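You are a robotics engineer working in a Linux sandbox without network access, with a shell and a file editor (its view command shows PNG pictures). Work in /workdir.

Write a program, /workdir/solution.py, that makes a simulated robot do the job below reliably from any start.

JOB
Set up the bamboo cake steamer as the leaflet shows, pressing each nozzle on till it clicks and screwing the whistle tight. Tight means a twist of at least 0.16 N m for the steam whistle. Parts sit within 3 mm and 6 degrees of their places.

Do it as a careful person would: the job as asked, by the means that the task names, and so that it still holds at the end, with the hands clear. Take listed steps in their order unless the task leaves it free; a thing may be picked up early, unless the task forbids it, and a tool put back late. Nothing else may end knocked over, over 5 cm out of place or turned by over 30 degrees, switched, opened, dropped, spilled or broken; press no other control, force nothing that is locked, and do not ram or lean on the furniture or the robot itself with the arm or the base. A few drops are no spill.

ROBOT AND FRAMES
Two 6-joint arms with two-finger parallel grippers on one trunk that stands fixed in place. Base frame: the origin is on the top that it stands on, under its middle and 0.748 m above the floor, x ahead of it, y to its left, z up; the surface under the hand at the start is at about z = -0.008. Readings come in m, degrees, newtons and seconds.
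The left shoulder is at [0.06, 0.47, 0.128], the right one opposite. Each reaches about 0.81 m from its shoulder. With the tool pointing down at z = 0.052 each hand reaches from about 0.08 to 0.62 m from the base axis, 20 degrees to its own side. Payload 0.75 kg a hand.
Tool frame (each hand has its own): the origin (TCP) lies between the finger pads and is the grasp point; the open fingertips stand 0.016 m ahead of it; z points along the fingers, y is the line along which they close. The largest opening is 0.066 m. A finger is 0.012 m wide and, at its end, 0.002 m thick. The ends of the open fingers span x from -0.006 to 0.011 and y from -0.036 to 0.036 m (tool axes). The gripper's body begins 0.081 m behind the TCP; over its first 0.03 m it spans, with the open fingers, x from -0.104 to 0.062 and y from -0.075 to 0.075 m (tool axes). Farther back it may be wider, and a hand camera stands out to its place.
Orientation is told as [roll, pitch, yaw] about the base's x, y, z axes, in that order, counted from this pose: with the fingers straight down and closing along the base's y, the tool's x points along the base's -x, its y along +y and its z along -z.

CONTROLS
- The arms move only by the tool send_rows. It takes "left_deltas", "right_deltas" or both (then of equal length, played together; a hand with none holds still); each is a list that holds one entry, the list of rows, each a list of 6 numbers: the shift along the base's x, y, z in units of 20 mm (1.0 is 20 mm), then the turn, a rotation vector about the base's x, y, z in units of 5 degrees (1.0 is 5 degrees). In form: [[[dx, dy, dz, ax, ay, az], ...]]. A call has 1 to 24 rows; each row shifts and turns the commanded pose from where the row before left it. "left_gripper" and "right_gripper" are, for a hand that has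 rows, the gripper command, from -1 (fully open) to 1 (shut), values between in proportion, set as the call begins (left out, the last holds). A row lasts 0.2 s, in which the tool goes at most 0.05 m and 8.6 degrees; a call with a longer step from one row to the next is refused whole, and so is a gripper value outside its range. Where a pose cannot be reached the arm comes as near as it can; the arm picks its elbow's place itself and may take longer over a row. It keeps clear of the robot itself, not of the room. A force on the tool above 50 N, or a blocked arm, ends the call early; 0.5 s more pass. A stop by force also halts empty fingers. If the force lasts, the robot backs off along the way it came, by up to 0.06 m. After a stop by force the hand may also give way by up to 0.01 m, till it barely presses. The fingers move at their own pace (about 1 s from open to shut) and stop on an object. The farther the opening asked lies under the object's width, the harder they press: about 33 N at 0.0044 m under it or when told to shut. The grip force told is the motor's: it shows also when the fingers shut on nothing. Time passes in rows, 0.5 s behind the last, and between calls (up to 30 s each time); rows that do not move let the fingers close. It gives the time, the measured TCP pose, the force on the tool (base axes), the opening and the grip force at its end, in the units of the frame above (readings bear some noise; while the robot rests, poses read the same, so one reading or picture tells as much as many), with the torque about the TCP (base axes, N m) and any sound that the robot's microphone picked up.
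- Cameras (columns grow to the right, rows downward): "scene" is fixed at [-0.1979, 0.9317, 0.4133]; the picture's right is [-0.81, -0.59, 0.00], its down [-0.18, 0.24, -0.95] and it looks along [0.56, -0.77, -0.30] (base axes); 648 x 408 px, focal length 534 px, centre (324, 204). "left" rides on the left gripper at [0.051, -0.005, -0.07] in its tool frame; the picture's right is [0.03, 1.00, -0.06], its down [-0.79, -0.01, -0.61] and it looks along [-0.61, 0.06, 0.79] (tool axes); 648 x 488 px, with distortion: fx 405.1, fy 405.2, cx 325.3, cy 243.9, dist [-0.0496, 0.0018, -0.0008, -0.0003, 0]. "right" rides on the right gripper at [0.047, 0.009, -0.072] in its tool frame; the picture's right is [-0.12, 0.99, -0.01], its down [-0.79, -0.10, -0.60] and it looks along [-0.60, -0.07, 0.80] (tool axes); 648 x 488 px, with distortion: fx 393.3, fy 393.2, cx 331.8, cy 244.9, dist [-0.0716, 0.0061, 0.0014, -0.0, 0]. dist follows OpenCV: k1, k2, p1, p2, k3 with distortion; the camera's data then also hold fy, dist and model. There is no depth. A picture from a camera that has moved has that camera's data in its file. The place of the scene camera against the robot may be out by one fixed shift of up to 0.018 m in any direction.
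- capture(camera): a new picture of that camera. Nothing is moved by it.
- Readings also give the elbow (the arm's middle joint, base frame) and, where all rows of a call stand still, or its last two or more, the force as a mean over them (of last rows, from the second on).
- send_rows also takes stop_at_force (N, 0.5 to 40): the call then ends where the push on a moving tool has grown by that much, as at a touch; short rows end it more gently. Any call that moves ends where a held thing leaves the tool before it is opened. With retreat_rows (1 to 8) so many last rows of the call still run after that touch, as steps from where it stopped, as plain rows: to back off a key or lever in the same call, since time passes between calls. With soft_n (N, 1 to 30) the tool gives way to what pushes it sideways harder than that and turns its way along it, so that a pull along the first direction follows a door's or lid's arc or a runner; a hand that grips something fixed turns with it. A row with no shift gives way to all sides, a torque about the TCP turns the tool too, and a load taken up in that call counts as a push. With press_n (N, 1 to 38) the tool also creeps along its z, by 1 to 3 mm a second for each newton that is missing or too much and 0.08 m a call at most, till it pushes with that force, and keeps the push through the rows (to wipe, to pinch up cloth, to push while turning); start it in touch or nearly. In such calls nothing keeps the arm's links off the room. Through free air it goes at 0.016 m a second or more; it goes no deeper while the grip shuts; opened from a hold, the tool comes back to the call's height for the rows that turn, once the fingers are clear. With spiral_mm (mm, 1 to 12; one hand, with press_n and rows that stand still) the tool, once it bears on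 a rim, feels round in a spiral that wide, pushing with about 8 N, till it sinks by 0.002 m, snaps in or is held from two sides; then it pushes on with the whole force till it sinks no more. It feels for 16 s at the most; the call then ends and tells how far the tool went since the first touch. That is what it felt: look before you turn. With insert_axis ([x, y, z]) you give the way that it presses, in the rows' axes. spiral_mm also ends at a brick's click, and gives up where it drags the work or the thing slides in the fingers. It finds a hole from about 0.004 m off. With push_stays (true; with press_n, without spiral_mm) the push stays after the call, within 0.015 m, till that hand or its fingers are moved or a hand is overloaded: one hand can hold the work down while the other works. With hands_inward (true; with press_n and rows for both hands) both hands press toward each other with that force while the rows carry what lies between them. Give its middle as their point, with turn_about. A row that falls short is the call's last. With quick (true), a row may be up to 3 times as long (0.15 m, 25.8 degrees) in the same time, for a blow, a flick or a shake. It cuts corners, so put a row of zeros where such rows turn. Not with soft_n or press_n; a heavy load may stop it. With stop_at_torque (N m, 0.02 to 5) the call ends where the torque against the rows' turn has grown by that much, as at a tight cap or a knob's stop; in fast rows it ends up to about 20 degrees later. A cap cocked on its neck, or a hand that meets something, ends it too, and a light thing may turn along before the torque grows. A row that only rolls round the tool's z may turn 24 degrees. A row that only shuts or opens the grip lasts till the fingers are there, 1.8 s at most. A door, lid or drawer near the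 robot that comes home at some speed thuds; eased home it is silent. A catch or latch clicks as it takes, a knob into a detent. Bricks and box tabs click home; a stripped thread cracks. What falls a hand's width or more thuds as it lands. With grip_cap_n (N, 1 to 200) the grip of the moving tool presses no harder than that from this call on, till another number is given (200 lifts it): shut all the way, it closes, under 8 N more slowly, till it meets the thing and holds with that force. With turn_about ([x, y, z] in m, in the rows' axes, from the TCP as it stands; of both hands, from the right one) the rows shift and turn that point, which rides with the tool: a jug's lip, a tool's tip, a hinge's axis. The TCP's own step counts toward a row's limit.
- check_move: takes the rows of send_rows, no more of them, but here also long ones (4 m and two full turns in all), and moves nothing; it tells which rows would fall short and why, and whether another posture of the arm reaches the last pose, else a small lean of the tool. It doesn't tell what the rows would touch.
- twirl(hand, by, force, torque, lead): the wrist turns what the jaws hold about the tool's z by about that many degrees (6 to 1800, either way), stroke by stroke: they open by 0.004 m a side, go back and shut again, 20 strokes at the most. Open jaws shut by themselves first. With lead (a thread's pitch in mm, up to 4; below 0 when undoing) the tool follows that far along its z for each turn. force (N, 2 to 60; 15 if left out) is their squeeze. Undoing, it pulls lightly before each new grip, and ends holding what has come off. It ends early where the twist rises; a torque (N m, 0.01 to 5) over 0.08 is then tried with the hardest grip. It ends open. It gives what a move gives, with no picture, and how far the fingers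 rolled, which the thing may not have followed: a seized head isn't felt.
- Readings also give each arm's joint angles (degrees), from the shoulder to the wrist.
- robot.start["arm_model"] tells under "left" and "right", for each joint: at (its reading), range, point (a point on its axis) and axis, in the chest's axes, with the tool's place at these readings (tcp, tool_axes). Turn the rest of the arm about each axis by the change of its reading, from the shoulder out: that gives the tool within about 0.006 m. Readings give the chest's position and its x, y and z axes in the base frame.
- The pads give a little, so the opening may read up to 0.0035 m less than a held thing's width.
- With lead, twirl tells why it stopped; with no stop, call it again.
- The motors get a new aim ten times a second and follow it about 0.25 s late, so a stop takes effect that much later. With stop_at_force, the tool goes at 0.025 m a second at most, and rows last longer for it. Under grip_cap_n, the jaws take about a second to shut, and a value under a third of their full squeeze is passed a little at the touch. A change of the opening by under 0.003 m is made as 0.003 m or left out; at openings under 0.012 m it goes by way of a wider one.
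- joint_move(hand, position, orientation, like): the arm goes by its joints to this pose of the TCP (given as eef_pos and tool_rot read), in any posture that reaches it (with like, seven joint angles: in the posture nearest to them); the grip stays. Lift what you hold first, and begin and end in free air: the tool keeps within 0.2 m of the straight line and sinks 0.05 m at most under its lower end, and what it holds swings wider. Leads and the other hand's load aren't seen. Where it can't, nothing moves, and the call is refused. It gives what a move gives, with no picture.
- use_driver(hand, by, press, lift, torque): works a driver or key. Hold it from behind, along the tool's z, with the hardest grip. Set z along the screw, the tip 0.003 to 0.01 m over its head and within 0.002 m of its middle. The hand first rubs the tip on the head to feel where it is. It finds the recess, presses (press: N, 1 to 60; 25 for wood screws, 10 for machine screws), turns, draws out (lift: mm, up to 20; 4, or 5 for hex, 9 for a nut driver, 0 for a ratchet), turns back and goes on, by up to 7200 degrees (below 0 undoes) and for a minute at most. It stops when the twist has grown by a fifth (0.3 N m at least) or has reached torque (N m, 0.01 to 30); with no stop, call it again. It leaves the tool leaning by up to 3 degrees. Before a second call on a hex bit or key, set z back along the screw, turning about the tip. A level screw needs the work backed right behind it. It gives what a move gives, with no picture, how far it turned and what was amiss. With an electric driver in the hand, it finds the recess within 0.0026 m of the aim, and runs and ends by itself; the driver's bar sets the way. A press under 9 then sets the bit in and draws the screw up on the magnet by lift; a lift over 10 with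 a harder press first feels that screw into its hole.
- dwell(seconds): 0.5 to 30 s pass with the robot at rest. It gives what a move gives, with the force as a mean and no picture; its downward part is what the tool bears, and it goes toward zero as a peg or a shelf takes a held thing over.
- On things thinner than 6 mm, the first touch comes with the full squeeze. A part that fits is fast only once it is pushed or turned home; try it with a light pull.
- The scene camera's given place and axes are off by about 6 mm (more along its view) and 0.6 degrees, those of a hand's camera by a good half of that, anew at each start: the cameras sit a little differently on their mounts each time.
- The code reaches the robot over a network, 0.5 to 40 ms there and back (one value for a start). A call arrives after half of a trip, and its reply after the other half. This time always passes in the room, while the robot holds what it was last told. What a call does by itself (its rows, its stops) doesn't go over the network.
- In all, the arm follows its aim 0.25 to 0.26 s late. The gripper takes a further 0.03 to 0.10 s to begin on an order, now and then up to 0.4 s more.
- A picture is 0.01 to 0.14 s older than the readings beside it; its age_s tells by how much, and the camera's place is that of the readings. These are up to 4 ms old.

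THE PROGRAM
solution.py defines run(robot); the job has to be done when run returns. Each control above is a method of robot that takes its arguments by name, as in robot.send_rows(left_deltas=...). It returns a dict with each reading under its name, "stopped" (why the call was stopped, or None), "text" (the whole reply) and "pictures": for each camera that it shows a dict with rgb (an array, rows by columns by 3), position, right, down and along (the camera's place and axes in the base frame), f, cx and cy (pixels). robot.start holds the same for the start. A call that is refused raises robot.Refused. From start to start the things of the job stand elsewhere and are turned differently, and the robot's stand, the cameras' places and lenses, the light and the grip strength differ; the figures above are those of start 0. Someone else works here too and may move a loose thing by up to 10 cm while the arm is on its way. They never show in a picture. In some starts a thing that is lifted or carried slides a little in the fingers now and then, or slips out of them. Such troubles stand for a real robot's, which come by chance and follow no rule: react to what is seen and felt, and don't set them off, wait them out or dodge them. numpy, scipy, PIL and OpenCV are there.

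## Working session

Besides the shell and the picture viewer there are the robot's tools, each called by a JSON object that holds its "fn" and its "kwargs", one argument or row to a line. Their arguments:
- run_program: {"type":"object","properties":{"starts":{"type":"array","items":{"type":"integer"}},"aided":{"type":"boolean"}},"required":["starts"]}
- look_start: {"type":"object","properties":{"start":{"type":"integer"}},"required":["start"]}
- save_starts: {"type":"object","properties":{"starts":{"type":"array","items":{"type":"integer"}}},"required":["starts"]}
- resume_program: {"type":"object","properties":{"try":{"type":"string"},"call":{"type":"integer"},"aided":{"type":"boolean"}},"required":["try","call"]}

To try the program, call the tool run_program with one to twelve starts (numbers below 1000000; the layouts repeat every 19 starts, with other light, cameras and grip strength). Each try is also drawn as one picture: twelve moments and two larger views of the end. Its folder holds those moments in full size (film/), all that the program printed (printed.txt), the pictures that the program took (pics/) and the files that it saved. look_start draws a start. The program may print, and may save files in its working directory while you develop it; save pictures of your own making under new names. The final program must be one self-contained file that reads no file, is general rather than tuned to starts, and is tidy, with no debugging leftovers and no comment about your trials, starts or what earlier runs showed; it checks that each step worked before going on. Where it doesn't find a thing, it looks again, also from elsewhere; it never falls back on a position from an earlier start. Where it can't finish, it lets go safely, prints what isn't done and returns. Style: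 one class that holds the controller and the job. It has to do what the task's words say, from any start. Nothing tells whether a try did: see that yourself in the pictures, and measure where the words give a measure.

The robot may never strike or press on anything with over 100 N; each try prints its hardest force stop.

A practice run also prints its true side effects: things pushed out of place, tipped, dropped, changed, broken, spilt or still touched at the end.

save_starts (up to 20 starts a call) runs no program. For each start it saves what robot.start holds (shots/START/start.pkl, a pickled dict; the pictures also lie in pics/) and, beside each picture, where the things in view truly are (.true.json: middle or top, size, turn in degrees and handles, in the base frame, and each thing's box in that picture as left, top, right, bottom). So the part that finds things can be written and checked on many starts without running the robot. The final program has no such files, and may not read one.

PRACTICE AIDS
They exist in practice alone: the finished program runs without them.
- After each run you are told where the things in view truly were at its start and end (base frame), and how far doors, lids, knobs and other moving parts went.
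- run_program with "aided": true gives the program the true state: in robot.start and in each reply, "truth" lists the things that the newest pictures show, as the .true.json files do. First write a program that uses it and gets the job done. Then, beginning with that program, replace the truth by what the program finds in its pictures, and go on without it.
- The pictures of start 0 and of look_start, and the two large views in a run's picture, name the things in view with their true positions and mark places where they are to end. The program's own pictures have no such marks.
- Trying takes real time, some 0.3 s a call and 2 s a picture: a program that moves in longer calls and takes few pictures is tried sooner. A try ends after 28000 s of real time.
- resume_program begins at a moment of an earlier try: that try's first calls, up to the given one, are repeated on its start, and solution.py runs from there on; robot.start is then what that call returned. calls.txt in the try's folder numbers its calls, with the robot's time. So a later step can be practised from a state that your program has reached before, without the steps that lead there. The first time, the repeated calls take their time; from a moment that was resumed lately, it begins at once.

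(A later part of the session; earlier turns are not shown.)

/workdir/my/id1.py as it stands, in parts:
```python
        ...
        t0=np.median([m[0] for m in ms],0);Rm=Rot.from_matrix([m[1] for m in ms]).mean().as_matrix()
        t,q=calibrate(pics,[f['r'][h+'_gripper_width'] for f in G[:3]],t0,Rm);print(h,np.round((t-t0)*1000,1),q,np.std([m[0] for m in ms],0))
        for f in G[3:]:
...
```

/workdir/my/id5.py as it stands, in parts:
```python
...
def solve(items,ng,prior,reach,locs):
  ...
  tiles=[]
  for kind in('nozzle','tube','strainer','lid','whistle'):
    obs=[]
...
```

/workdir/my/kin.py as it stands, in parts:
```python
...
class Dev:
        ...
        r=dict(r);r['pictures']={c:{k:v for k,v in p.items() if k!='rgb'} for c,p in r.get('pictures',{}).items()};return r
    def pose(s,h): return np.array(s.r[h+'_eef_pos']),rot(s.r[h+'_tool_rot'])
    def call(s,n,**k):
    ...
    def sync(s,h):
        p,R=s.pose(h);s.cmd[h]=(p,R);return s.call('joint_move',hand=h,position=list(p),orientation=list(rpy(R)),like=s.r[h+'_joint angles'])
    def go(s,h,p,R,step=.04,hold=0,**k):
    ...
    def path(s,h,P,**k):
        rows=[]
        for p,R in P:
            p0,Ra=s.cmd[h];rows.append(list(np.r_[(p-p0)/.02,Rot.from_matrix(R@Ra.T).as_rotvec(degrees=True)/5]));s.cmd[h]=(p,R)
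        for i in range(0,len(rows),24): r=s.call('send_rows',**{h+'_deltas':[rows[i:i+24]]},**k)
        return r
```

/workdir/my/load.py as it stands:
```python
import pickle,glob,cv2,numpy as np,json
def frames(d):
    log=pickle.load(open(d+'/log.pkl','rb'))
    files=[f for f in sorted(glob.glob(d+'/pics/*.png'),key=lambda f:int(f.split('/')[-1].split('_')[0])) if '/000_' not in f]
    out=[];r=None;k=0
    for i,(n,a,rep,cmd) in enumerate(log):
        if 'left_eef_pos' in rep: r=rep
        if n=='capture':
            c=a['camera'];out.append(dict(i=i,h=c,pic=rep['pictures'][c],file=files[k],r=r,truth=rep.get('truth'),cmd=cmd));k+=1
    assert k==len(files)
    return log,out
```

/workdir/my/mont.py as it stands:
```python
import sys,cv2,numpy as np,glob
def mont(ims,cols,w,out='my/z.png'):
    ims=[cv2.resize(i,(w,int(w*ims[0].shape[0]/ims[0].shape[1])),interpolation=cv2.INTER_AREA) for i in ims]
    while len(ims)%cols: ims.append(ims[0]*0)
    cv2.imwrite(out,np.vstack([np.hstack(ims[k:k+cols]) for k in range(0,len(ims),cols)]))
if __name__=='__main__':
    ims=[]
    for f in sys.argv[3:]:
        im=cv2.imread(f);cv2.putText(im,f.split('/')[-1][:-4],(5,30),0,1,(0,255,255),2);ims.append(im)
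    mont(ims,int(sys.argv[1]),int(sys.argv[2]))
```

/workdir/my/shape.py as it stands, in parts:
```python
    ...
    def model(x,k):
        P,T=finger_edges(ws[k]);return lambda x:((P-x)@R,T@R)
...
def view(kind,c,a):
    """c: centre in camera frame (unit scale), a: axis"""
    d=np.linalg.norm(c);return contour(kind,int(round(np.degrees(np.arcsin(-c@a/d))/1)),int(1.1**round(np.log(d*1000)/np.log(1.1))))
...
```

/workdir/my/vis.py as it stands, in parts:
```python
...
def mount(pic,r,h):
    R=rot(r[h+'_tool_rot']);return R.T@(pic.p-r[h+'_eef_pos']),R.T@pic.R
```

View /workdir/my/z.png

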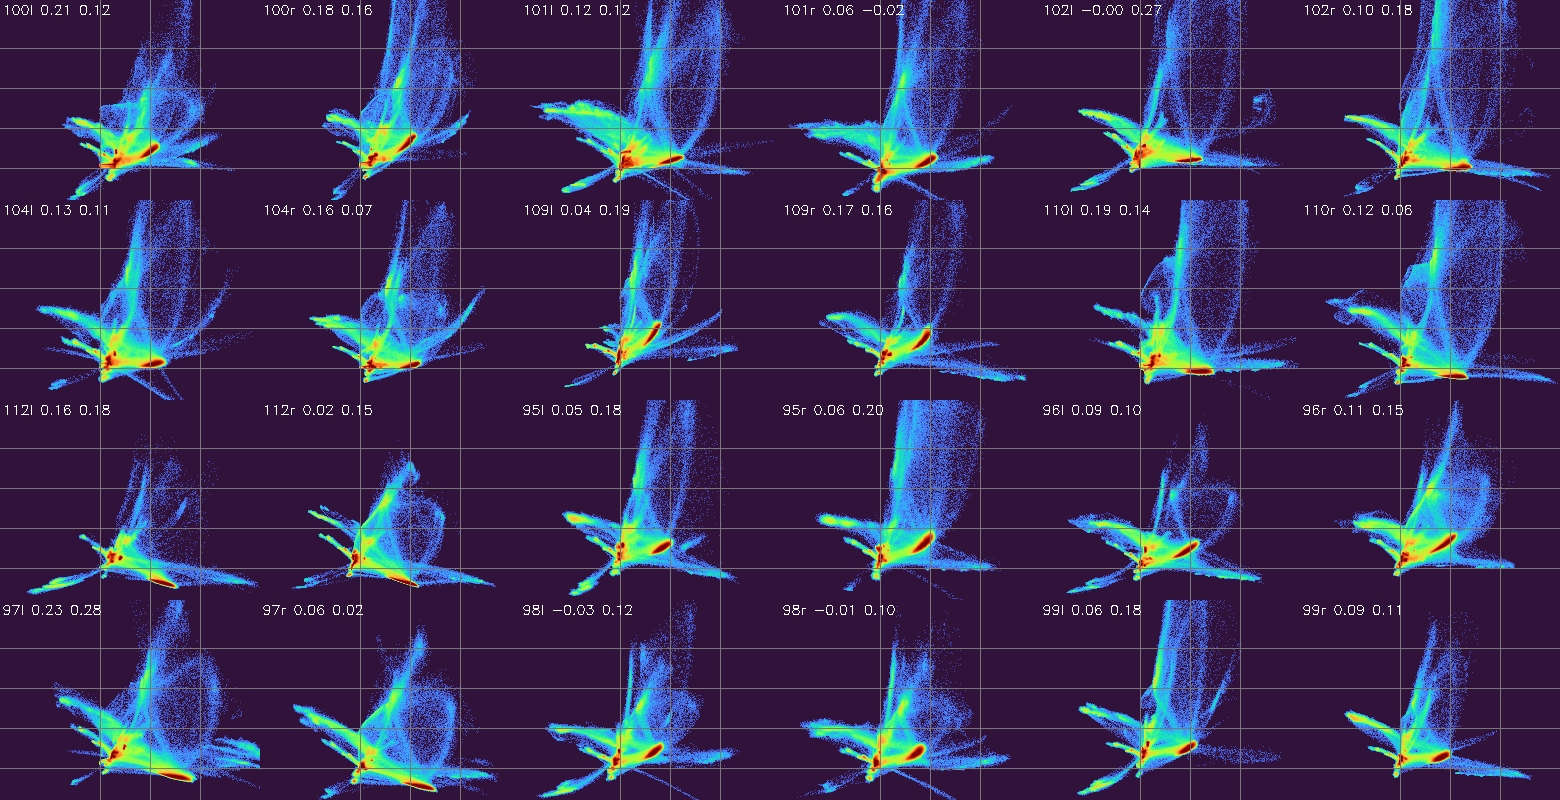

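```bash
mkdir -p /workdir/src && cd /workdir && cat > src/1_geometry.py <<'E'
"""Sets up the bamboo cake steamer with two arms and their hand cameras.

The parts are found by fitting their outlines in the hand cameras' pictures. A Kalman filter keeps
their places together with the errors of the arms' readings. Each part is then fetched (stood up or
passed to the other arm on the way, if need be), fitted and checked, in the leaflet's order.
Lengths are in metres and angles in radians, unless said otherwise; poses are 4 x 4 matrices.
"""
from functools import lru_cache
from itertools import combinations, permutations, product
from types import SimpleNamespace as Record

import cv2
import numpy as np
from numpy.linalg import inv, norm
from scipy.spatial.transform import Rotation

MM = 0.001
DEG = np.pi / 180
UP = np.array([0.0, 0.0, 1.0])

# ---------------------------------------------------------------------------------------- robot

HANDS = ("left", "right")
SIDE = {"left": 1, "right": -1}
SHOULDER = {hand: np.array([0.06, 0.47 * SIDE[hand], 0.128]) for hand in HANDS}
UPPER_ARM = np.array([0.05955, 0.0, 0.3])
FOREARM = 0.3
WRIST_TO_TCP = 0.1997
JOINT_LOW = np.array([-165, -95, 22, -165, 14, -170]) * DEG
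JOINT_HIGH = np.array([165, 66, 165, 165, 121, 170]) * DEG
FINGERS_DOWN = np.diag([-1.0, 1.0, -1.0])
FINGERTIP = 0.016
FULL_OPENING = 0.066

# ------------------------------------------------------------------------------------- geometry


def unit(vectors):
    return vectors / (norm(vectors, axis=-1, keepdims=True) + 1e-12)


def about_x(angle):
    c, s = np.cos(angle), np.sin(angle)
    return np.array([[1, 0, 0], [0, c, -s], [0, s, c]])


def about_y(angle):
    c, s = np.cos(angle), np.sin(angle)
    return np.array([[c, 0, s], [0, 1, 0], [-s, 0, c]])


def about_z(angle):
    c, s = np.cos(angle), np.sin(angle)
    return np.array([[c, -s, 0], [s, c, 0], [0, 0, 1]])


def frame(place=(0, 0, 0), axes=np.eye(3)):
    pose = np.eye(4)
    pose[:3, :3], pose[:3, 3] = axes, place
    return pose


def carry(pose, points):
    """Points given in the pose's own frame, told in the frame that the pose is given in."""
    return points @ pose[:3, :3].T + pose[:3, 3]


def shifted(pose, shift):
    return frame(pose[:3, 3] + shift, pose[:3, :3])


def nudged(pose, twist):
    """The pose shifted by twist[:3] and turned about its own origin by twist[3:]."""
    return frame(pose[:3, 3] + twist[:3], cv2.Rodrigues(twist[3:])[0] @ pose[:3, :3])


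def twist_between(start, end):
    turn = Rotation.from_matrix(end[:3, :3] @ start[:3, :3].T).as_rotvec()
    return np.concatenate([end[:3, 3] - start[:3, 3], turn])


def heading(vector):
    return np.arctan2(vector[1], vector[0])


def pointing(azimuth, tilt):
    """Tool axes with the fingers closing level and raised from straight down toward the azimuth."""
    return about_z(azimuth) @ about_y(-tilt) @ FINGERS_DOWN


def slopes(function, at, step):
    """A function's value and its Jacobian."""
    value = function(at)
    columns = [function(at + step * row) - value for row in np.eye(len(at))]
    return value, np.array(columns).T / step


def elbow_of(hand, joints):
    return SHOULDER[hand] + about_z(joints[0]) @ about_y(joints[1]) @ UPPER_ARM


def forward(hand, joints):
    forearm = about_z(joints[0]) @ about_y(joints[1] + joints[2] - np.pi / 2)
    axes = forearm @ about_x(joints[3]) @ about_y(joints[4]) @ about_x(joints[5]) @ about_y(np.pi / 2)
    return frame(elbow_of(hand, joints) + FOREARM * forearm[:, 0] + WRIST_TO_TCP * axes[:, 2], axes)


def inverse(hand, pose):
    """Joint angles for a tool pose, elbow up; out of reach, those of the straight arm."""
    wrist = pose[:3, 3] - WRIST_TO_TCP * pose[:3, 2] - SHOULDER[hand]
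    upper, crank = norm(UPPER_ARM), np.arctan2(UPPER_ARM[0], UPPER_ARM[2])
    bend = np.arccos(np.clip((wrist @ wrist - upper ** 2 - FOREARM ** 2) / (2 * upper * FOREARM), -1, 1))
    lean = (np.arctan2(norm(wrist[:2]), wrist[2])
            - np.arctan2(FOREARM * np.sin(bend), upper + FOREARM * np.cos(bend)))
    forearm = about_z(heading(wrist)) @ about_y(lean + bend - np.pi / 2)
    rest = forearm.T @ pose[:3, :3] @ about_y(-np.pi / 2)
    return np.array([heading(wrist), lean - crank, bend + crank, np.arctan2(rest[1, 0], -rest[2, 0]),
                     np.arccos(np.clip(rest[0, 0], -1, 1)), np.arctan2(rest[0, 1], rest[0, 2])])


def within_limits(joints):
    return bool(np.all(joints > JOINT_LOW) and np.all(joints < JOINT_HIGH))


E
cat > src/2_shapes.py <<'E'
# --------------------------------------------------------------------------------------- shapes
# Nominal sizes; the factor by which the whole set differs from them is measured at each start.

BOILER = np.array([165, 57, 71.5]) * MM             # half length, half width, height
STATIONS = np.array([-120.1, -55.8, 8.6, 72.9, 132.4]) * MM    # four stubs and the stud
STUD = 4
LEAFLET = np.array([185, 200, 255]) * MM            # depth, half width, height
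COLOURS = ("table", "brass", "wood", "steel", "red")

# Round parts by their half section: radius and height (mm) of each corner, whether that corner
# shows as an edge, and the colour of the face that follows it.
SECTIONS = {
    "whistle": [(4, 0, 1, ""), (13.3, 0, 1, "brass"), (13.3, 16.5, 1, "brass"), (7.5, 18, 0, "brass"),
                (7.5, 27, 1, ""), (5.5, 28, 0, ""), (5.5, 31, 0, ""), (8.5, 32, 1, "brass"),
                (8.5, 54, 0, "brass"), (6, 58.5, 0, "brass"), (2, 60.5, 1, ""), (0, 60.5, 0, ""),
                (0, 12, 0, ""), (4, 12, 0, "")],
    "nozzle": [(5.65, 0, 1, "brass"), (22.05, 0, 1, ""), (22.05, 11.55, 1, "brass"),
               (14.35, 11.55, 1, ""), (14.35, 21, 1, "brass"), (12.45, 23.1, 1, "brass"),
               (5.65, 23.1, 1, "")],
    "tube": [(16.3, 0, 1, "wood"), (19.7, 0, 1, "wood"), (19.7, 31.5, 1, ""), (19.7, 35.7, 1, "wood"),
             (19.7, 67.2, 1, "wood"), (16.3, 67.2, 0, ""), (15.1, 66, 1, ""), (15.1, 1.2, 1, "")],
    "strainer": [(0, 0, 0, "steel"), (12.5, 0, 0, ""), (14.2, 1.7, 1, ""), (14.2, 8.9, 1, "steel"),
                 (12.9, 10.3, 0, "steel"), (2.7, 10.3, 0, ""), (2.7, 33, 0, ""), (5, 35, 1, ""),
                 (5, 41.4, 1, "steel"), (3.8, 42.6, 0, "steel"), (0, 42.6, 0, "")],
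    "lid": [(0, 0, 0, "steel"), (9.2, 0, 1, ""), (14.1, 4, 0, ""), (14.1, 7, 0, "steel"),
            (20.65, 7.3, 1, ""), (20.65, 9, 1, "steel"), (5.8, 11.3, 1, "red"), (7.2, 17, 0, "red"),
            (7.3, 25.8, 1, "red"), (5.7, 27.8, 1, "red"), (0, 27.8, 0, "")],
    "stub": [(2.3, 0, 0, ""), (5.3, 0, 1, "brass"), (5.3, 9.8, 1, "brass"), (3.3, 12, 0, "brass"),
             (2.3, 12, 1, "")],
    "stud": [(0, 0, 0, ""), (8.3, 0, 0, "brass"), (8.3, 4, 0, "brass"), (3.4, 4, 0, "brass"),
             (3.4, 16.8, 1, "brass"), (0, 16.8, 0, "")],
}
RADIUS = {kind: max(corner[0] for corner in section) * MM for kind, section in SECTIONS.items()}
HEIGHT = {kind: max(corner[1] for corner in section) * MM for kind, section in SECTIONS.items()}
MATERIAL = {"whistle": "brass", "nozzle": "brass", "tube": "wood", "strainer": "steel", "lid": "steel",
            "stub": "brass", "stud": "brass"}


def corners_of(kind):
    """The half section in metres, about the part's middle."""
    return np.array([corner[:2] for corner in SECTIONS[kind]]) * MM - [0, HEIGHT[kind] / 2]


def resting_height(kind, lean):
    """Height of a part's middle over what it rests on, with its axis leaning by that much."""
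    return np.max(corners_of(kind) @ [np.sin(lean), -np.cos(lean)])


def in_material(kind, points):
    section = np.zeros((400, 140), np.uint8)
    cv2.fillPoly(section, [np.round(corners_of(kind) * 4000 + [0, 200]).astype(np.int32)], 1)
    section = cv2.erode(section, np.ones((3, 3), np.uint8))
    rows = np.clip(np.round(points[..., 2] * 4000 + 200), 0, 399).astype(int)
    columns = np.minimum(np.round(norm(points[..., :2], axis=-1) * 4000), 139).astype(int)
    return section[rows, columns] > 0


def revolved(corner, angles):
    return np.stack([corner[0] * np.cos(angles), corner[0] * np.sin(angles), corner[1] + 0 * angles], -1)


def straight(start, end, count):
    """Points along a straight edge, with their tangents."""
    start, end = np.array(start, float), np.array(end, float)
    points = start + (np.arange(count)[:, None] + 0.5) / max(count, 1) * (end - start)
    return points, np.tile(unit(end - start), (count, 1))


def joined(pieces):
    return [np.concatenate(column) for column in zip(*pieces)]


@lru_cache(maxsize=None)
def appearance(kind, elevation, distance):
    """How a round part looks from its +x side (degrees, metres): its edges, and spots of known colour.

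    The spots come in groups, one for each colour; the last group lies just outside the outline.
    """
    towards = about_y(-elevation * DEG)
    eye = towards[:, 0] * distance
    corners = corners_of(kind)
    step = min(max(distance / 70, 1.5 * MM), RADIUS[kind] / 2.5)

    def in_sight(points):
        rays = points[:, None] + unit(eye - points)[:, None] * np.geomspace(MM, 80 * MM, 50)[:, None]
        return ~in_material(kind, rays).any(1)

    edges, faces = [], {}
    for corner, after, (_, _, sharp, colour) in zip(corners, np.roll(corners, -1, 0), SECTIONS[kind]):
        if sharp:
            angles = np.linspace(0, 2 * np.pi, max(8, int(2 * np.pi * corner[0] / step)), endpoint=False)
            edges.append((revolved(corner, angles), revolved((1, 0), angles + np.pi / 2)))
        normal = unit(after - corner)[::-1] * [1, -1]
        grazing = normal @ (corner - [0, eye[2]])
        if normal[0] * eye[0] > abs(grazing) and corner[0] + after[0] > 0:
            count = int(norm(after - corner) * np.cos(elevation * DEG) / step + 0.6)
            for angle in np.arccos(grazing / (normal[0] * eye[0])) * np.array([-1, 1]):
                edges.append(straight(revolved(corner, angle), revolved(after, angle), count))
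        if colour:
            count = np.arange(int(np.pi * (corner[0] + after[0]) * norm(after - corner) / (2.5 * MM) ** 2) + 4)
            spots = revolved((corner + np.outer(0.2 + 0.6 * count / len(count), after - corner)).T, count * 2.4)
            facing = revolved(normal, count * 2.4) @ towards[:, 0] > 0.1 + 0.9 * (count * 0.755 % 1)
            faces.setdefault(colour, []).extend(spots[facing & in_sight(spots)])
    points, tangents = joined(edges)
    seen = in_sight(points)
    around = revolved((1, 0), np.arange(12) * 30 * DEG)[:, :2] @ towards[:, 1:].T
    skin = np.concatenate([revolved(corner, np.arange(24) * 15 * DEG) for corner in corners])
    groups = [(colour, np.array(spots[::len(spots) // 12 + 1])) for colour, spots in faces.items() if len(spots) > 3]
    groups.append((MATERIAL[kind], skin[np.argmax(around @ skin.T, 1)] + 4 * MM * around))
    return Record(points=points[seen], tangents=tangents[seen], groups=groups)


def rounded_distance(distance):
    return 1.3 ** round(np.log(distance) / np.log(1.3))


def round_edges(kind, eye):
    """Edge points and tangents of a round part for an eye, all in the part's frame."""
    elevation = 2 * round(np.arcsin(eye[2] / norm(eye)) / DEG / 2)
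    look, turn = appearance(kind, elevation, rounded_distance(norm(eye))), about_z(heading(eye))
    return look.points @ turn.T, look.tangents @ turn.T


def polygon_edges(corners, spacing):
    return joined([straight(a, b, int(norm(b - a) / spacing)) for a, b in zip(corners, np.roll(corners, 1, 0))])


def finger_edges(opening, length):
    """The fingers' ends and so much of their long edges (mm), in the tool frame."""
    edges, y = [], opening / MM / 2
    for mirror in (np.array([1, 1, 1]) * MM, np.array([1, -1, 1]) * MM):
        edges.append(straight(mirror * [7.4, y, 16], mirror * [-0.6, y, 16], 8))
        for tip, way in (([-1.55, y, 16], [-0.166, 0, -1]), ([8.4, y + 1.35, 16], [0.205, 0.426, -1])):
            tip, way = mirror * tip, mirror * way
            edges.append(straight(tip + 2 * way, tip + length * way, 11))
    return joined(edges)


E
cat > src/3_vision.py <<'E'
# --------------------------------------------------------------------------------------- vision
# Poses in this section are in the camera's frame, with the things at their nominal size.

CONTRAST = np.array([[0.35, 1.2, 0], [0.5, -1.2, 0.9], [0.15, 0, -0.9]], np.float32)


def make_view(picture, **about):
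    rgb = cv2.GaussianBlur(np.asarray(picture["rgb"], np.float32), (0, 0), 0.8)
    usable = np.zeros(rgb.shape[:2], np.uint8)
    usable[3:-3, 3:-3] = 1
    return Record(rgb=rgb, usable=usable, focal=np.array([picture["f"], picture.get("fy", picture["f"])]),
                  centre=np.array([picture["cx"], picture["cy"]]),
                  lens=np.array(picture.get("dist", np.zeros(5)), float), **about)


def project(view, points):
    k1, k2, p1, p2 = view.lens[:4]
    depth = np.maximum(points[..., 2], 1e-4)
    x, y = np.clip(points[..., 0] / depth, -1.5, 1.5), np.clip(points[..., 1] / depth, -1.5, 1.5)
    r2 = x * x + y * y
    gain = 1 + r2 * (k1 + k2 * r2) + 2 * (p2 * x + p1 * y)
    return np.stack([x * gain + p2 * r2, y * gain + p1 * r2], -1) * view.focal + view.centre


def lookup(image, pixels):
    columns = np.clip(pixels[..., 0] + 0.5, 0, image.shape[1] - 1).astype(int)
    return image[np.clip(pixels[..., 1] + 0.5, 0, image.shape[0] - 1).astype(int), columns]


def project_edges(view, points, tangents):
    """Pixels and unit normals of edge points."""
    pixels = project(view, points)
    return pixels, unit(project(view, points + 1e-4 * tangents) - pixels)[..., ::-1] * [1, -1]


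def hide_fingers(view, mount):
    corners = np.array([[9.5, -0.7, 16.6], [-2.3, -0.7, 16.6], [-14.2, -0.7, -56], [-20, 45, -60],
                        [24, 45, -56], [24, 32, -56], [9.5, 1.5, 16.6]]) * MM + [0, view.opening / 2, 0]
    for side in (1, -1):
        outline = carry(inv(mount), np.linspace(corners, np.roll(corners, -1, 0), 12, axis=1) * [1, side, 1])
        cv2.fillPoly(view.usable, [project(view, outline.reshape(-1, 3)).astype(np.int32)], 0)


def chroma(rgb):
    """Logarithms of red over green and of green over blue."""
    return -np.diff(np.log(rgb + 4), axis=-1)


def learn_palette(views):
    """The chroma that a camera gives to grey things and, counted from that, to the reddish table."""
    rgb = np.concatenate([view.rgb[::4, ::4].reshape(-1, 3) for view in views])
    tones = chroma(rgb[(rgb.max(1) > 55) & (rgb.max(1) < 245)])

    def commonest(choice):
        counts, xs, ys = np.histogram2d(*choice.T, bins=100, range=[[-0.5, 1.5]] * 2)
        i, j = np.unravel_index(cv2.GaussianBlur(counts, (0, 0), 1.5).argmax(), counts.shape)
        return np.array([xs[i], ys[j]], np.float32) + 0.01

    grey = commonest(tones[tones[:, 0] < 0.25])
    return Record(grey=grey, table=commonest(tones[tones[:, 0] > grey[0] + 0.17]) - grey)


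def ramp(values, zero, one):
    return np.clip((values - zero) / (one - zero), 0, 1)


def classify(view, palette):
    """Adds to a view how well each pixel agrees with each of COLOURS."""
    tone = chroma(view.rgb) - palette.grey
    red, yellow = tone[..., 0], tone[..., 1]
    along = tone @ palette.table / (palette.table @ palette.table)
    across = np.abs(tone @ unit(palette.table[::-1] * np.float32([1, -1])))
    lit = ramp(np.maximum(view.rgb[..., 0], view.rgb[..., 1]), 25, 50)
    table = ramp(along, 0.5, 0.7) * ramp(along, 1.6, 1.3) * ramp(across, 0.12, 0.06)
    view.colours = {
        "table": table * lit,
        "brass": ramp(yellow - 0.6 * np.abs(red), 0.15, 0.45) * ramp(red, -0.15, -0.03) * (1 - table),
        "wood": ramp(yellow - 0.4 * np.abs(red), 0.0, 0.1) * ramp(yellow, 0.9, 0.6) * (1 - table),
        "steel": ramp(np.hypot(red, yellow), 0.3, 0.15) * lit * (1 - table),
        "red": ramp(red, 0.3, 0.5) * ramp(yellow - red, 0.2, 0.0) * (1 - 0.6 * table),
    }


def edge_field(view, blur):
    """For each pixel the doubled angle of the edge there, as a vector no longer than 1."""
    smooth = np.log(cv2.GaussianBlur(view.rgb, (0, 0), blur) + 18) @ CONTRAST
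    gx, gy = (cv2.Sobel(smooth, -1, *order) * np.float32(blur / 8) for order in ((1, 0), (0, 1)))
    xx, xy, yy = (np.einsum("ijk,ijk->ij", a, b) for a, b in ((gx, gx), (gx, gy), (gy, gy)))
    return np.dstack([xx - yy, 2 * xy]) / (xx + yy + 0.025 ** 2)[..., None]


def edge_agreement(view, points, tangents):
    """How well each set of edge points lies on the picture's edges, and the share of it in sight."""
    pixels, normals = project_edges(view, points, tangents)
    usable, field = lookup(view.usable, pixels), lookup(view.field, pixels)
    x, y = normals[..., 0], normals[..., 1]
    match = field[..., 0] * (x * x - y * y) + field[..., 1] * 2 * x * y
    return (match * usable).sum(-1) / (usable.sum(-1) + 2), usable.mean(-1)


def likeness(view, kind, middles, axes, least_seen):
    """How much the picture looks like this part at each of many poses, from 0 to 1."""
    towards = -unit(middles)
    sine = np.clip(np.sum(towards * axes, 1), -1, 1)
    side = unit(towards - sine[:, None] * axes)
    bases = np.stack([side, np.cross(axes, side), axes], 1)
    elevations = 4 * np.round(np.arcsin(sine) / DEG / 4).astype(int)
    scores = np.zeros(len(middles))
    for elevation in np.unique(elevations):
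        rows = np.flatnonzero(elevations == elevation)
        look = appearance(kind, elevation, rounded_distance(np.median(norm(middles[rows], axis=1))))
        colour = np.ones(len(rows))
        for number, (name, spots) in enumerate(look.groups, 1):
            pixels = project(view, spots @ bases[rows] + middles[rows, None])
            match, usable = lookup(view.colours[name], pixels), lookup(view.usable, pixels)
            match = 1 - match if number == len(look.groups) else match
            share = ((match * usable).sum(1) + 0.5) / (usable.sum(1) + 1)
            rows, colour = rows[share > 0.3], (colour * share)[share > 0.3]
        sparse = slice(None, None, len(look.points) // 70 + 1)
        edges, seen = edge_agreement(view, look.points[sparse] @ bases[rows] + middles[rows, None],
                                     look.tangents[sparse] @ bases[rows])
        scores[rows] = edges * colour ** (1 / len(look.groups)) * (seen >= least_seen)
    return scores


def nearest_edges(view, pixels, normals, reach):
    """Offset to the likeliest edge along each normal, and how far it is to be trusted."""
    steps = np.arange(-np.ceil(reach) - 1, np.ceil(reach) + 1.1, 0.5)
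    line, sideways = pixels[:, None] + steps[:, None] * normals[:, None], normals[:, None, ::-1] * [1, -1]
    lanes = np.array([cv2.remap(view.rgb, (line + lane * sideways).astype(np.float32), None,
                                cv2.INTER_LINEAR, borderMode=cv2.BORDER_REPLICATE) for lane in (-1, 0, 1)])
    lanes = lanes / (lanes.mean((0, 2), keepdims=True) + 18) @ CONTRAST
    profile = lanes.mean(0)
    rise = norm(profile[:, 2:] - profile[:, :-2], axis=-1)
    before, here, after = rise[:, :-2], rise[:, 1:-1], rise[:, 2:]
    peak = (here >= before) & (here >= after) & (norm(lanes[0] - lanes[2], axis=-1)[:, 2:-2] < 1.1 * here)
    best = np.argmax(peak * here / (here + 0.06) * np.exp(-(steps[2:-2] / reach) ** 2), 1)
    before, here, after, peak = (values[np.arange(len(best)), best] for values in (before, here, after, peak))
    fine = np.clip(0.25 * (after - before) / np.maximum(2 * here - before - after, 1e-6), -0.3, 0.3)
    return steps[2:-2][best] + fine, peak * lookup(view.usable, pixels) * here ** 2 / (here ** 2 + 0.04 ** 2)


def fit_pose(view, model, pose, freedom, reach):
    """Lays a model's edges on the picture's, searching first as far as reach (pixels).

    model(eye) gives the edges; the columns of freedom are the twists, each of one standard deviation,
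    by which the pose may change. The result's rows are the weighted edge equations for a further twist.
    """
    moved = np.zeros(freedom.shape[1])
    last = max(2.0, 0.6 * MM * view.focal[0] / norm(pose[:3, 3]))
    for reach in np.geomspace(max(reach, last), last, 5):
        points, tangents = model(inv(pose)[:3, 3])
        arms = points @ pose[:3, :3].T
        pixels, normals = project_edges(view, arms + pose[:3, 3], tangents @ pose[:3, :3].T)
        offsets, trust = nearest_edges(view, pixels, normals, reach)
        flow = project(view, arms + pose[:3, 3] + 1e-6 * np.eye(3)[:, None]) - pixels
        by_shift = np.sum(flow * normals, -1).T / 1e-6
        by_twist = np.hstack([by_shift, np.cross(arms, by_shift)])
        slope, step = by_twist @ freedom, np.zeros_like(moved)
        for width in np.maximum(reach * np.array([0.6, 0.4, 0.3, 0.3]), 0.8):
            weights = 2 * trust / (1 + ((offsets - slope @ step) / width) ** 2) ** 2
            step = np.linalg.solve(slope.T * weights @ slope + np.eye(len(step)),
                                   slope.T @ (weights * offsets) - moved)
        rows = np.c_[by_twist, offsets - slope @ step]
        pose, moved = nudged(pose, freedom @ step), moved + step
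    seen = lookup(view.usable, pixels).sum()
    quality = np.sum(trust * np.exp(-(2 * rows[:, 6] / last) ** 2)) / (seen + 2)
    return Record(pose=pose, quality=quality, seen=seen, rows=rows * np.sqrt(weights)[:, None])


def condensed(fit, depth_doubt, turn_doubt):
    """A fit's equations as six of unit variance, allowing for errors that all its edges share."""
    distance, ray = norm(fit.pose[:3, 3]), unit(fit.pose[:3, 3])
    shared = np.diag([0.1 * MM + 0.0012 * distance] * 3 + [turn_doubt] * 3)
    shared[:3, :3] += depth_doubt * distance * np.outer(ray, ray)
    system = np.vstack([np.c_[fit.rows[:, :6] @ shared, fit.rows], np.eye(6, 13)])
    return np.linalg.qr(system, mode="r")[6:12, 6:]


def find_mount(view, mount):
    """The camera's pose on the hand, put right by where the picture shows the fingers."""
    tool = inv(mount)
    points, tangents = finger_edges(view.opening, 14)
    view.field = edge_field(view, 2.5)
    shifts = np.array(list(product(np.arange(-9, 9, 0.7), np.arange(-9, 9, 0.7), range(-14, 15, 2)))) * MM
    scores, _ = edge_agreement(view, carry(tool, points) + shifts[:, None], tangents @ tool[:3, :3].T)
    fit = fit_pose(view, lambda eye: finger_edges(view.opening, 28), shifted(tool, shifts[scores.argmax()]),
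                   np.eye(6, 3) * 5 * MM, 8)
    return inv(fit.pose)


def jointly_likeliest(pairs, misfits, spread):
    """The best set among (sighting, thing) pairs, given six misfits for each and their covariance."""
    def gain(chosen):
        rows = (6 * np.array(chosen)[:, None] + np.arange(6)).ravel()
        block = spread[np.ix_(rows, rows)]
        return 24 * len(chosen) - misfits[rows] @ np.linalg.solve(block, misfits[rows]) - np.linalg.slogdet(block)[1]

    likely = [i for i in range(len(pairs)) if gain([i]) > -12]
    best, beam = (0, ()), [(0, ())]
    while beam:
        grown = {tuple(sorted(chosen + (i,))) for _, chosen in beam for i in likely
                 if all(pairs[i][0] is not pairs[j][0] and pairs[i][1] is not pairs[j][1] for j in chosen)}
        beam = sorted(((gain(chosen), chosen) for chosen in grown), reverse=True)[:6]
        best = max([best] + beam)
    return [pairs[i] for i in best[1]]


E
cat > src/4_map.py <<'E'
# ------------------------------------------------------------------------------------------ job

ORDER = ("whistle", "nozzle", "tube", "strainer", "lid")
NEEDED = {"whistle": 1, "nozzle": 4, "tube": 4, "strainer": 4, "lid": 4}
# How far each part's axis leans from upright (degrees) in the ways that it can rest.
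USUAL_RESTS = {"whistle": (0, 96), "nozzle": (0,), "tube": (0,), "strainer": (0,), "lid": (0,)}

# The filter's state: for each arm six joint offsets, its base's shift and its camera's turn; then the
# table's height and the things' size factor; then x, y and heading of each thing.
ARM_STATE = {"left": np.arange(0, 12), "right": np.arange(12, 24)}
TABLE, SCALE = 24, 25
ARM_DOUBT = np.r_[np.array([1.2, 0.8, 0.8, 3.5, 1.5, 3.5]) * DEG, np.array([6, 6, 2]) * MM, [0.4 * DEG] * 3]
CELL = 0.005
CELLS = np.stack(np.meshgrid(np.arange(-0.25, 0.9, CELL), np.arange(-0.85, 0.85, CELL), indexing="ij"), -1)


class SteamerJob:
    """The controller of both arms and the job that it does."""

    def __init__(self, robot):
        self.robot = robot
        self.reading = robot.start
        self.state = np.r_[np.zeros(24), -0.008, 1.0]
        self.mount, self.palette = {}, {}
        self.forget_things()

    # ------------------------------------------------------------------ where things are

    @property
    def table(self):
        return self.state[TABLE]

    @property
    def scale(self):
        return self.state[SCALE]

    def forget_things(self):
        self.state = self.state[:SCALE + 1]
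        self.spread = np.diag(np.r_[ARM_DOUBT, ARM_DOUBT, 8 * MM, 0.05] ** 2)
        self.loose, self.boiler, self.leaflet = [], None, None
        self.bare = np.zeros(CELLS.shape[:2])
        self.watched = np.zeros(CELLS.shape[:2])

    def new_thing(self, kind, place, lean=0.0, height=0.0, doubt=(0.1, 0.1, 0.3)):
        """Adds a thing at (x, y, heading) to the filter."""
        slot = len(self.state) + np.arange(3)
        self.state, self.spread = np.r_[self.state, place], np.pad(self.spread, (0, 3))
        self.spread[slot, slot] = np.square(doubt)
        return Record(kind=kind, slot=slot, lean=lean, height=height, credit=0.0, last_view=None)

    def pose_of(self, thing, state=None):
        state = self.state if state is None else state
        x, y, turn = state[thing.slot]
        return frame([x, y, state[TABLE] + state[SCALE] * thing.height], about_z(turn) @ about_y(thing.lean))

    def read_pose(self, hand):
        axes = Rotation.from_euler("xyz", self.reading[hand + "_tool_rot"], degrees=True).as_matrix()
        return frame(self.reading[hand + "_eef_pos"], axes @ FINGERS_DOWN)

    def joints(self, hand):
        return inverse(hand, self.read_pose(hand))

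    def opening(self, hand):
        return self.reading[hand + "_gripper_width"]

    def tool(self, hand, joints=None, state=None):
        """Where the tool truly is at these joint readings, or now."""
        errors = (self.state if state is None else state)[ARM_STATE[hand]]
        joints = self.joints(hand) if joints is None else joints
        return shifted(forward(hand, joints + errors[:6]), errors[6:9])

    def joints_for(self, hand, pose):
        """The joint readings at which the tool truly has this pose."""
        errors = self.state[ARM_STATE[hand]]
        return inverse(hand, shifted(pose, -errors[6:9])) - errors[:6]

    def camera(self, hand, joints, state=None):
        """The camera's pose; its error turns it about the fingertips, whose place in the picture is known."""
        turn = (self.state if state is None else state)[ARM_STATE[hand]][9:]
        tips = frame(FINGERTIP * UP)
        return self.tool(hand, joints, state) @ nudged(tips, np.r_[0, 0, 0, turn]) @ inv(tips) @ self.mount[hand]

    def to_view(self, view, pose, state=None):
        """A thing's pose as the vision functions take it."""
        state = self.state if state is None else state
        seen = inv(self.camera(view.hand, view.joints, state)) @ pose
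        return frame(seen[:3, 3] / state[SCALE], seen[:3, :3])

    def from_view(self, view, pose):
        return self.camera(view.hand, view.joints) @ frame(pose[:3, 3] * self.scale, pose[:3, :3])

    def misfits(self, view, pairs, state):
        """How far each sighting is from its thing, in standard deviations, and the slope of that."""
        values, slope = [], np.zeros((6 * len(pairs), len(state)))
        for row, (sighting, thing) in enumerate(pairs):
            used = np.r_[ARM_STATE[view.hand], TABLE, SCALE, thing.slot]

            def misfit(part):
                trial = state.copy()
                trial[used] = part
                twist = twist_between(sighting.pose, self.to_view(view, self.pose_of(thing, trial), trial))
                return sighting.equations @ np.append(twist, -1)

            value, slope[6 * row:6 * row + 6, used] = slopes(misfit, state[used], 1e-6)
            values.append(value)
        return np.concatenate(values), slope

    def learn(self, view, pairs):
        """The iterated Kalman update for (sighting, thing) pairs."""
        if not pairs:
            return
        prior = self.state
        for _ in range(2):
            values, slope = self.misfits(view, pairs, self.state)
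            gain = np.linalg.solve(slope @ self.spread @ slope.T + np.eye(len(values)), slope @ self.spread).T
            self.state = prior - gain @ (values + slope @ (prior - self.state))
        kept = np.eye(len(prior)) - gain @ slope
        self.spread = kept @ self.spread @ kept.T + gain @ gain.T
        for sighting, thing in pairs:
            thing.credit, thing.last_view = min(thing.credit + sighting.quality, 2.0), view.number

    def spot_parts(self, view, rests):
        """All parts that a picture shows resting on the table in one of these ways."""
        camera = self.camera(view.hand, view.joints)
        into = inv(camera)
        steps = np.arange(-1.6, 1.6, 2.5 * MM / (camera[2, 3] - self.table)) * (camera[2, 3] - self.table)
        grid = np.stack(np.meshgrid(steps + camera[0, 3], steps + camera[1, 3], [self.table]), -1).reshape(-1, 3)
        grid = carry(into, grid) / self.scale
        grid = grid[norm(grid[:, :2], axis=1) < 1.2 * grid[:, 2]]
        freedom = np.kron(np.diag([1, 0]), into[:3, :3] * [4 * MM, 4 * MM, 0.04 * camera[2, 3]])
        freedom[3:, 3:] = into[:3, :3] * [2 * DEG, 2 * DEG, 10 * DEG]
        found = []
        for kind, lean in ((kind, lean * DEG) for kind in rests for lean in rests[kind]):
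            height = resting_height(kind, lean) + (BOILER[2] if kind == "stub" else 0)
            middles = grid + height * into[:3, 2]
            span = int(RADIUS[kind] * view.focal[0] / camera[2, 3]) * 2 + 1
            nearby = cv2.blur(view.colours[MATERIAL[kind]] * view.usable, (span, span)) * view.usable
            middles = middles[lookup(nearby, project(view, middles)) > 0.15]
            turns = np.arange(0, 360, 10 if np.sin(lean) > 0.01 else 360) * DEG
            axes = np.array([into[:3, :3] @ about_z(turn) @ about_y(lean) for turn in turns])
            scores = likeness(view, kind, np.repeat(middles, len(axes), 0),
                              np.tile(axes[:, :, 2], (len(middles), 1)), 0.7).reshape(-1, len(axes))
            for _ in range(8):
                if not scores.size or scores.max() < 0.25:
                    break
                where, turn = np.unravel_index(scores.argmax(), scores.shape)
                fit = fit_pose(view, lambda eye: round_edges(kind, eye), frame(middles[where], axes[turn]),
                               freedom[:, :5 + (len(axes) > 1)], 3 * MM * view.focal[0] / middles[where, 2])
                fit.rough = scores.max()
                fit.score = likeness(view, kind, fit.pose[None, :3, 3], fit.pose[None, :3, 2], 0.6)[0]
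                fit.kind, fit.lean, fit.height = kind, lean, height
                found.append(fit)
                scores[norm(middles - middles[where], axis=1) < RADIUS[kind]] = 0
        sightings = []
        for fit in sorted(found, key=lambda fit: -fit.quality * fit.score * np.sqrt(fit.seen)):
            aside = [norm(np.cross(other.pose[:3, 3], unit(fit.pose[:3, 3]))) for other in sightings]
            if fit.quality > 0.3 and fit.score > 0.25 and min(aside, default=1) > 24 * MM:
                fit.equations = condensed(fit, 0.02, 5 * DEG)
                sightings.append(fit)
        return sightings

    def note_parts(self, view, sightings):
        """Matches sightings with the parts known so far; the others are new, or have been moved."""
        places = [self.from_view(view, sighting.pose) for sighting in sightings]
        pairs = [(sighting, thing) for sighting, place in zip(sightings, places) for thing in self.loose
                 if (thing.kind, thing.lean) == (sighting.kind, sighting.lean)
                 and norm(self.state[thing.slot[:2]] - place[:2, 3]) < 0.08]
        if pairs:
            values, slope = self.misfits(view, pairs, self.state)
            pairs = jointly_likeliest(pairs, values, slope @ self.spread @ slope.T + np.eye(len(values)))
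        for sighting, place in zip(sightings, places):
            if not any(sighting is matched for matched, _ in pairs):
                turn = heading(place[:3, 1]) - np.pi / 2
                self.loose.append(self.new_thing(sighting.kind, [*place[:2, 3], turn], sighting.lean, sighting.height))
                pairs.append((sighting, self.loose[-1]))
        self.learn(view, pairs)

    def note_table(self, view):
        """Keeps count of where the table has been looked at, and where it was seen bare."""
        points = carry(inv(self.camera(view.hand, view.joints)), np.insert(CELLS, 2, self.table, -1))
        pixels = project(view, points)
        usable = lookup(view.usable, pixels)
        self.bare += usable * (lookup(cv2.blur(view.colours["table"], (3, 3)), pixels) > 0.7)
        self.watched += usable * ramp(norm(points, axis=-1), 0.7, 0.3)

E
cat > my/build.sh <<'E'
cd /workdir; cat src/[0-9]*.py > my/sol.py
E
cat > my/t1.py <<'E'
import sys,time,pickle;sys.path.insert(0,'my')
from sol import *
from load import frames
from mont import mont
def setup(d):
    log,F=frames(d);J=SteamerJob(Record(start=log[0][2]));V=[]
    for k,f in enumerate(F):
        J.reading=f['r'];h=f['h'];p=dict(f['pic'],rgb=cv2.imread(f['file'])[:,:,::-1])
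        if J.opening(h)<.06: continue
        v=make_view(p,hand=h,joints=J.joints(h),opening=J.opening(h),number=k);V.append(v)
        v.m=inv(J.read_pose(h))@frame(p['position'],Rotation.from_matrix(np.array([p['right'],p['down'],p['along']]).T).as_matrix())
    for h in HANDS:
        W=[v for v in V if v.hand==h];ms=np.array([find_mount(v,W[0].m) for v in W[::3]])
        J.mount[h]=np.median(ms,0);J.palette[h]=learn_palette(W)
        for v in W: hide_fingers(v,J.mount[h])
    T={}
    for n,a,r,c in log:
        for t in (r.get('truth') or []): T[(t['name'],tuple(np.round(t['centre'],2)))]=t
    return J,V,list(T.values())
def draw(v,S):
    im=v.rgb[:,:,::-1].astype(np.uint8).copy()
    for s in S:
        uv=project(v,carry(s.pose,round_edges(s.kind,inv(s.pose)[:3,3])[0]))
        for u in uv: cv2.circle(im,tuple(np.round(u).astype(int)),0,(255,255,0))
        cv2.putText(im,'%s %d %d'%(s.kind[:3],s.quality*100,s.score*100),tuple(np.round(uv.min(0)-[10,4]).astype(int)),0,.55,(0,255,0),2)
    return im
if __name__=='__main__':
    t=time.time();J,V,T=setup(sys.argv[1]);print(time.time()-t,J.palette)
    for ps in range(2):
        J.forget_things();ims=[]
        for v in V:
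            classify(v,J.palette[v.hand]);v.field=edge_field(v,max(1,.45/J.camera(v.hand,v.joints)[2,3]))
            S=J.spot_parts(v,dict(USUAL_RESTS,stub=(0,)));J.note_parts(v,S);J.note_table(v);ims.append(draw(v,S));v.colours=v.field=None
        print(time.time()-t,np.round(J.state[:26]/np.r_[([DEG]*6+[MM]*3+[DEG]*3)*2,MM,.01],1))
    for th in sorted(J.loose,key=lambda t:(t.kind,-t.credit)): print(th.kind,np.round(J.state[th.slot],3),round(th.credit,1),end='; ')
    mont(ims[int(sys.argv[2])::2][:12],4,486)
E
sh my/build.sh; python my/t1.py runs/007_start96 0
```

```text
1.3518321514129639 {'left': namespace(grey=array([0.01, 0.05], dtype=float32), table=array([0.44      , 0.16000001], dtype=float32)), 'right': namespace(grey=array([0.05, 0.11], dtype=float32), table=array([0.39999998, 0.2       ], dtype=float32))}
12.691637754440308 [-3.000e-01  5.000e-01 -4.000e-01 -3.000e-01  4.000e-01  8.000e-01
  2.200e+00 -1.400e+00 -4.000e-01  4.000e-01 -5.000e-01  0.000e+00
  9.000e-01  6.000e-01 -1.000e-01 -4.600e+00  8.000e-01  1.700e+00
 -1.900e+00  2.400e+00  3.000e-01 -4.000e-01 -1.000e-01  0.000e+00
 -6.700e+00  1.107e+02]
22.776130437850952 [-3.000e-01  4.000e-01 -5.000e-01 -3.000e-01  5.000e-01  7.000e-01
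  2.600e+00 -1.400e+00 -7.000e-01  4.000e-01 -5.000e-01  0.000e+00
  8.000e-01  6.000e-01 -1.000e-01 -4.600e+00  8.000e-01  1.700e+00
 -2.300e+00  2.500e+00  5.000e-01 -4.000e-01 -1.000e-01  0.000e+00
 -6.100e+00  1.108e+02]
lid [ 0.326  0.221 -0.005] 2.0; lid [0.283 0.039 0.005] 2.0; lid [0.194 0.001 0.002] 2.0; lid [ 0.28  -0.431 -0.006] 2.0; lid [ 0.196 -0.004  0.   ] 0.4; nozzle [ 0.228 -0.096 -0.003] 2.0; nozzle [ 0.158 -0.221 -0.015] 2.0; nozzle [ 0.317 -0.581 -0.008] 2.0; nozzle [ 0.433 -0.358  0.008] 2.0; strainer [ 0.456  0.452 -0.006] 2.0; strainer [ 0.279 -0.221 -0.002] 2.0; strainer [ 0.151  0.069 -0.002] 2.0; strainer [ 0.543 -0.344  0.002] 2.0; strainer [ 0.285 -0.437  0.005] 0.3; stub [0.402 0.102 0.001] 2.0; stub [ 0.398  0.031 -0.   ] 2.0; stub [ 0.394 -0.04  -0.009] 2.0; stub [ 0.389 -0.112  0.   ] 2.0; stub [ 0.386 -0.178 -0.021] 0.7; tube [0.265 0.305 0.014] 2.0; tube [ 0.639  0.277 -0.014] 2.0; tube [ 0.264 -0.347  0.023] 2.0; tube [ 0.334 -0.357 -0.013] 2.0; tube [ 0.327 -0.342  0.003] 0.4; whistle [ 0.505 -0.478  0.496] 2.0; 
```

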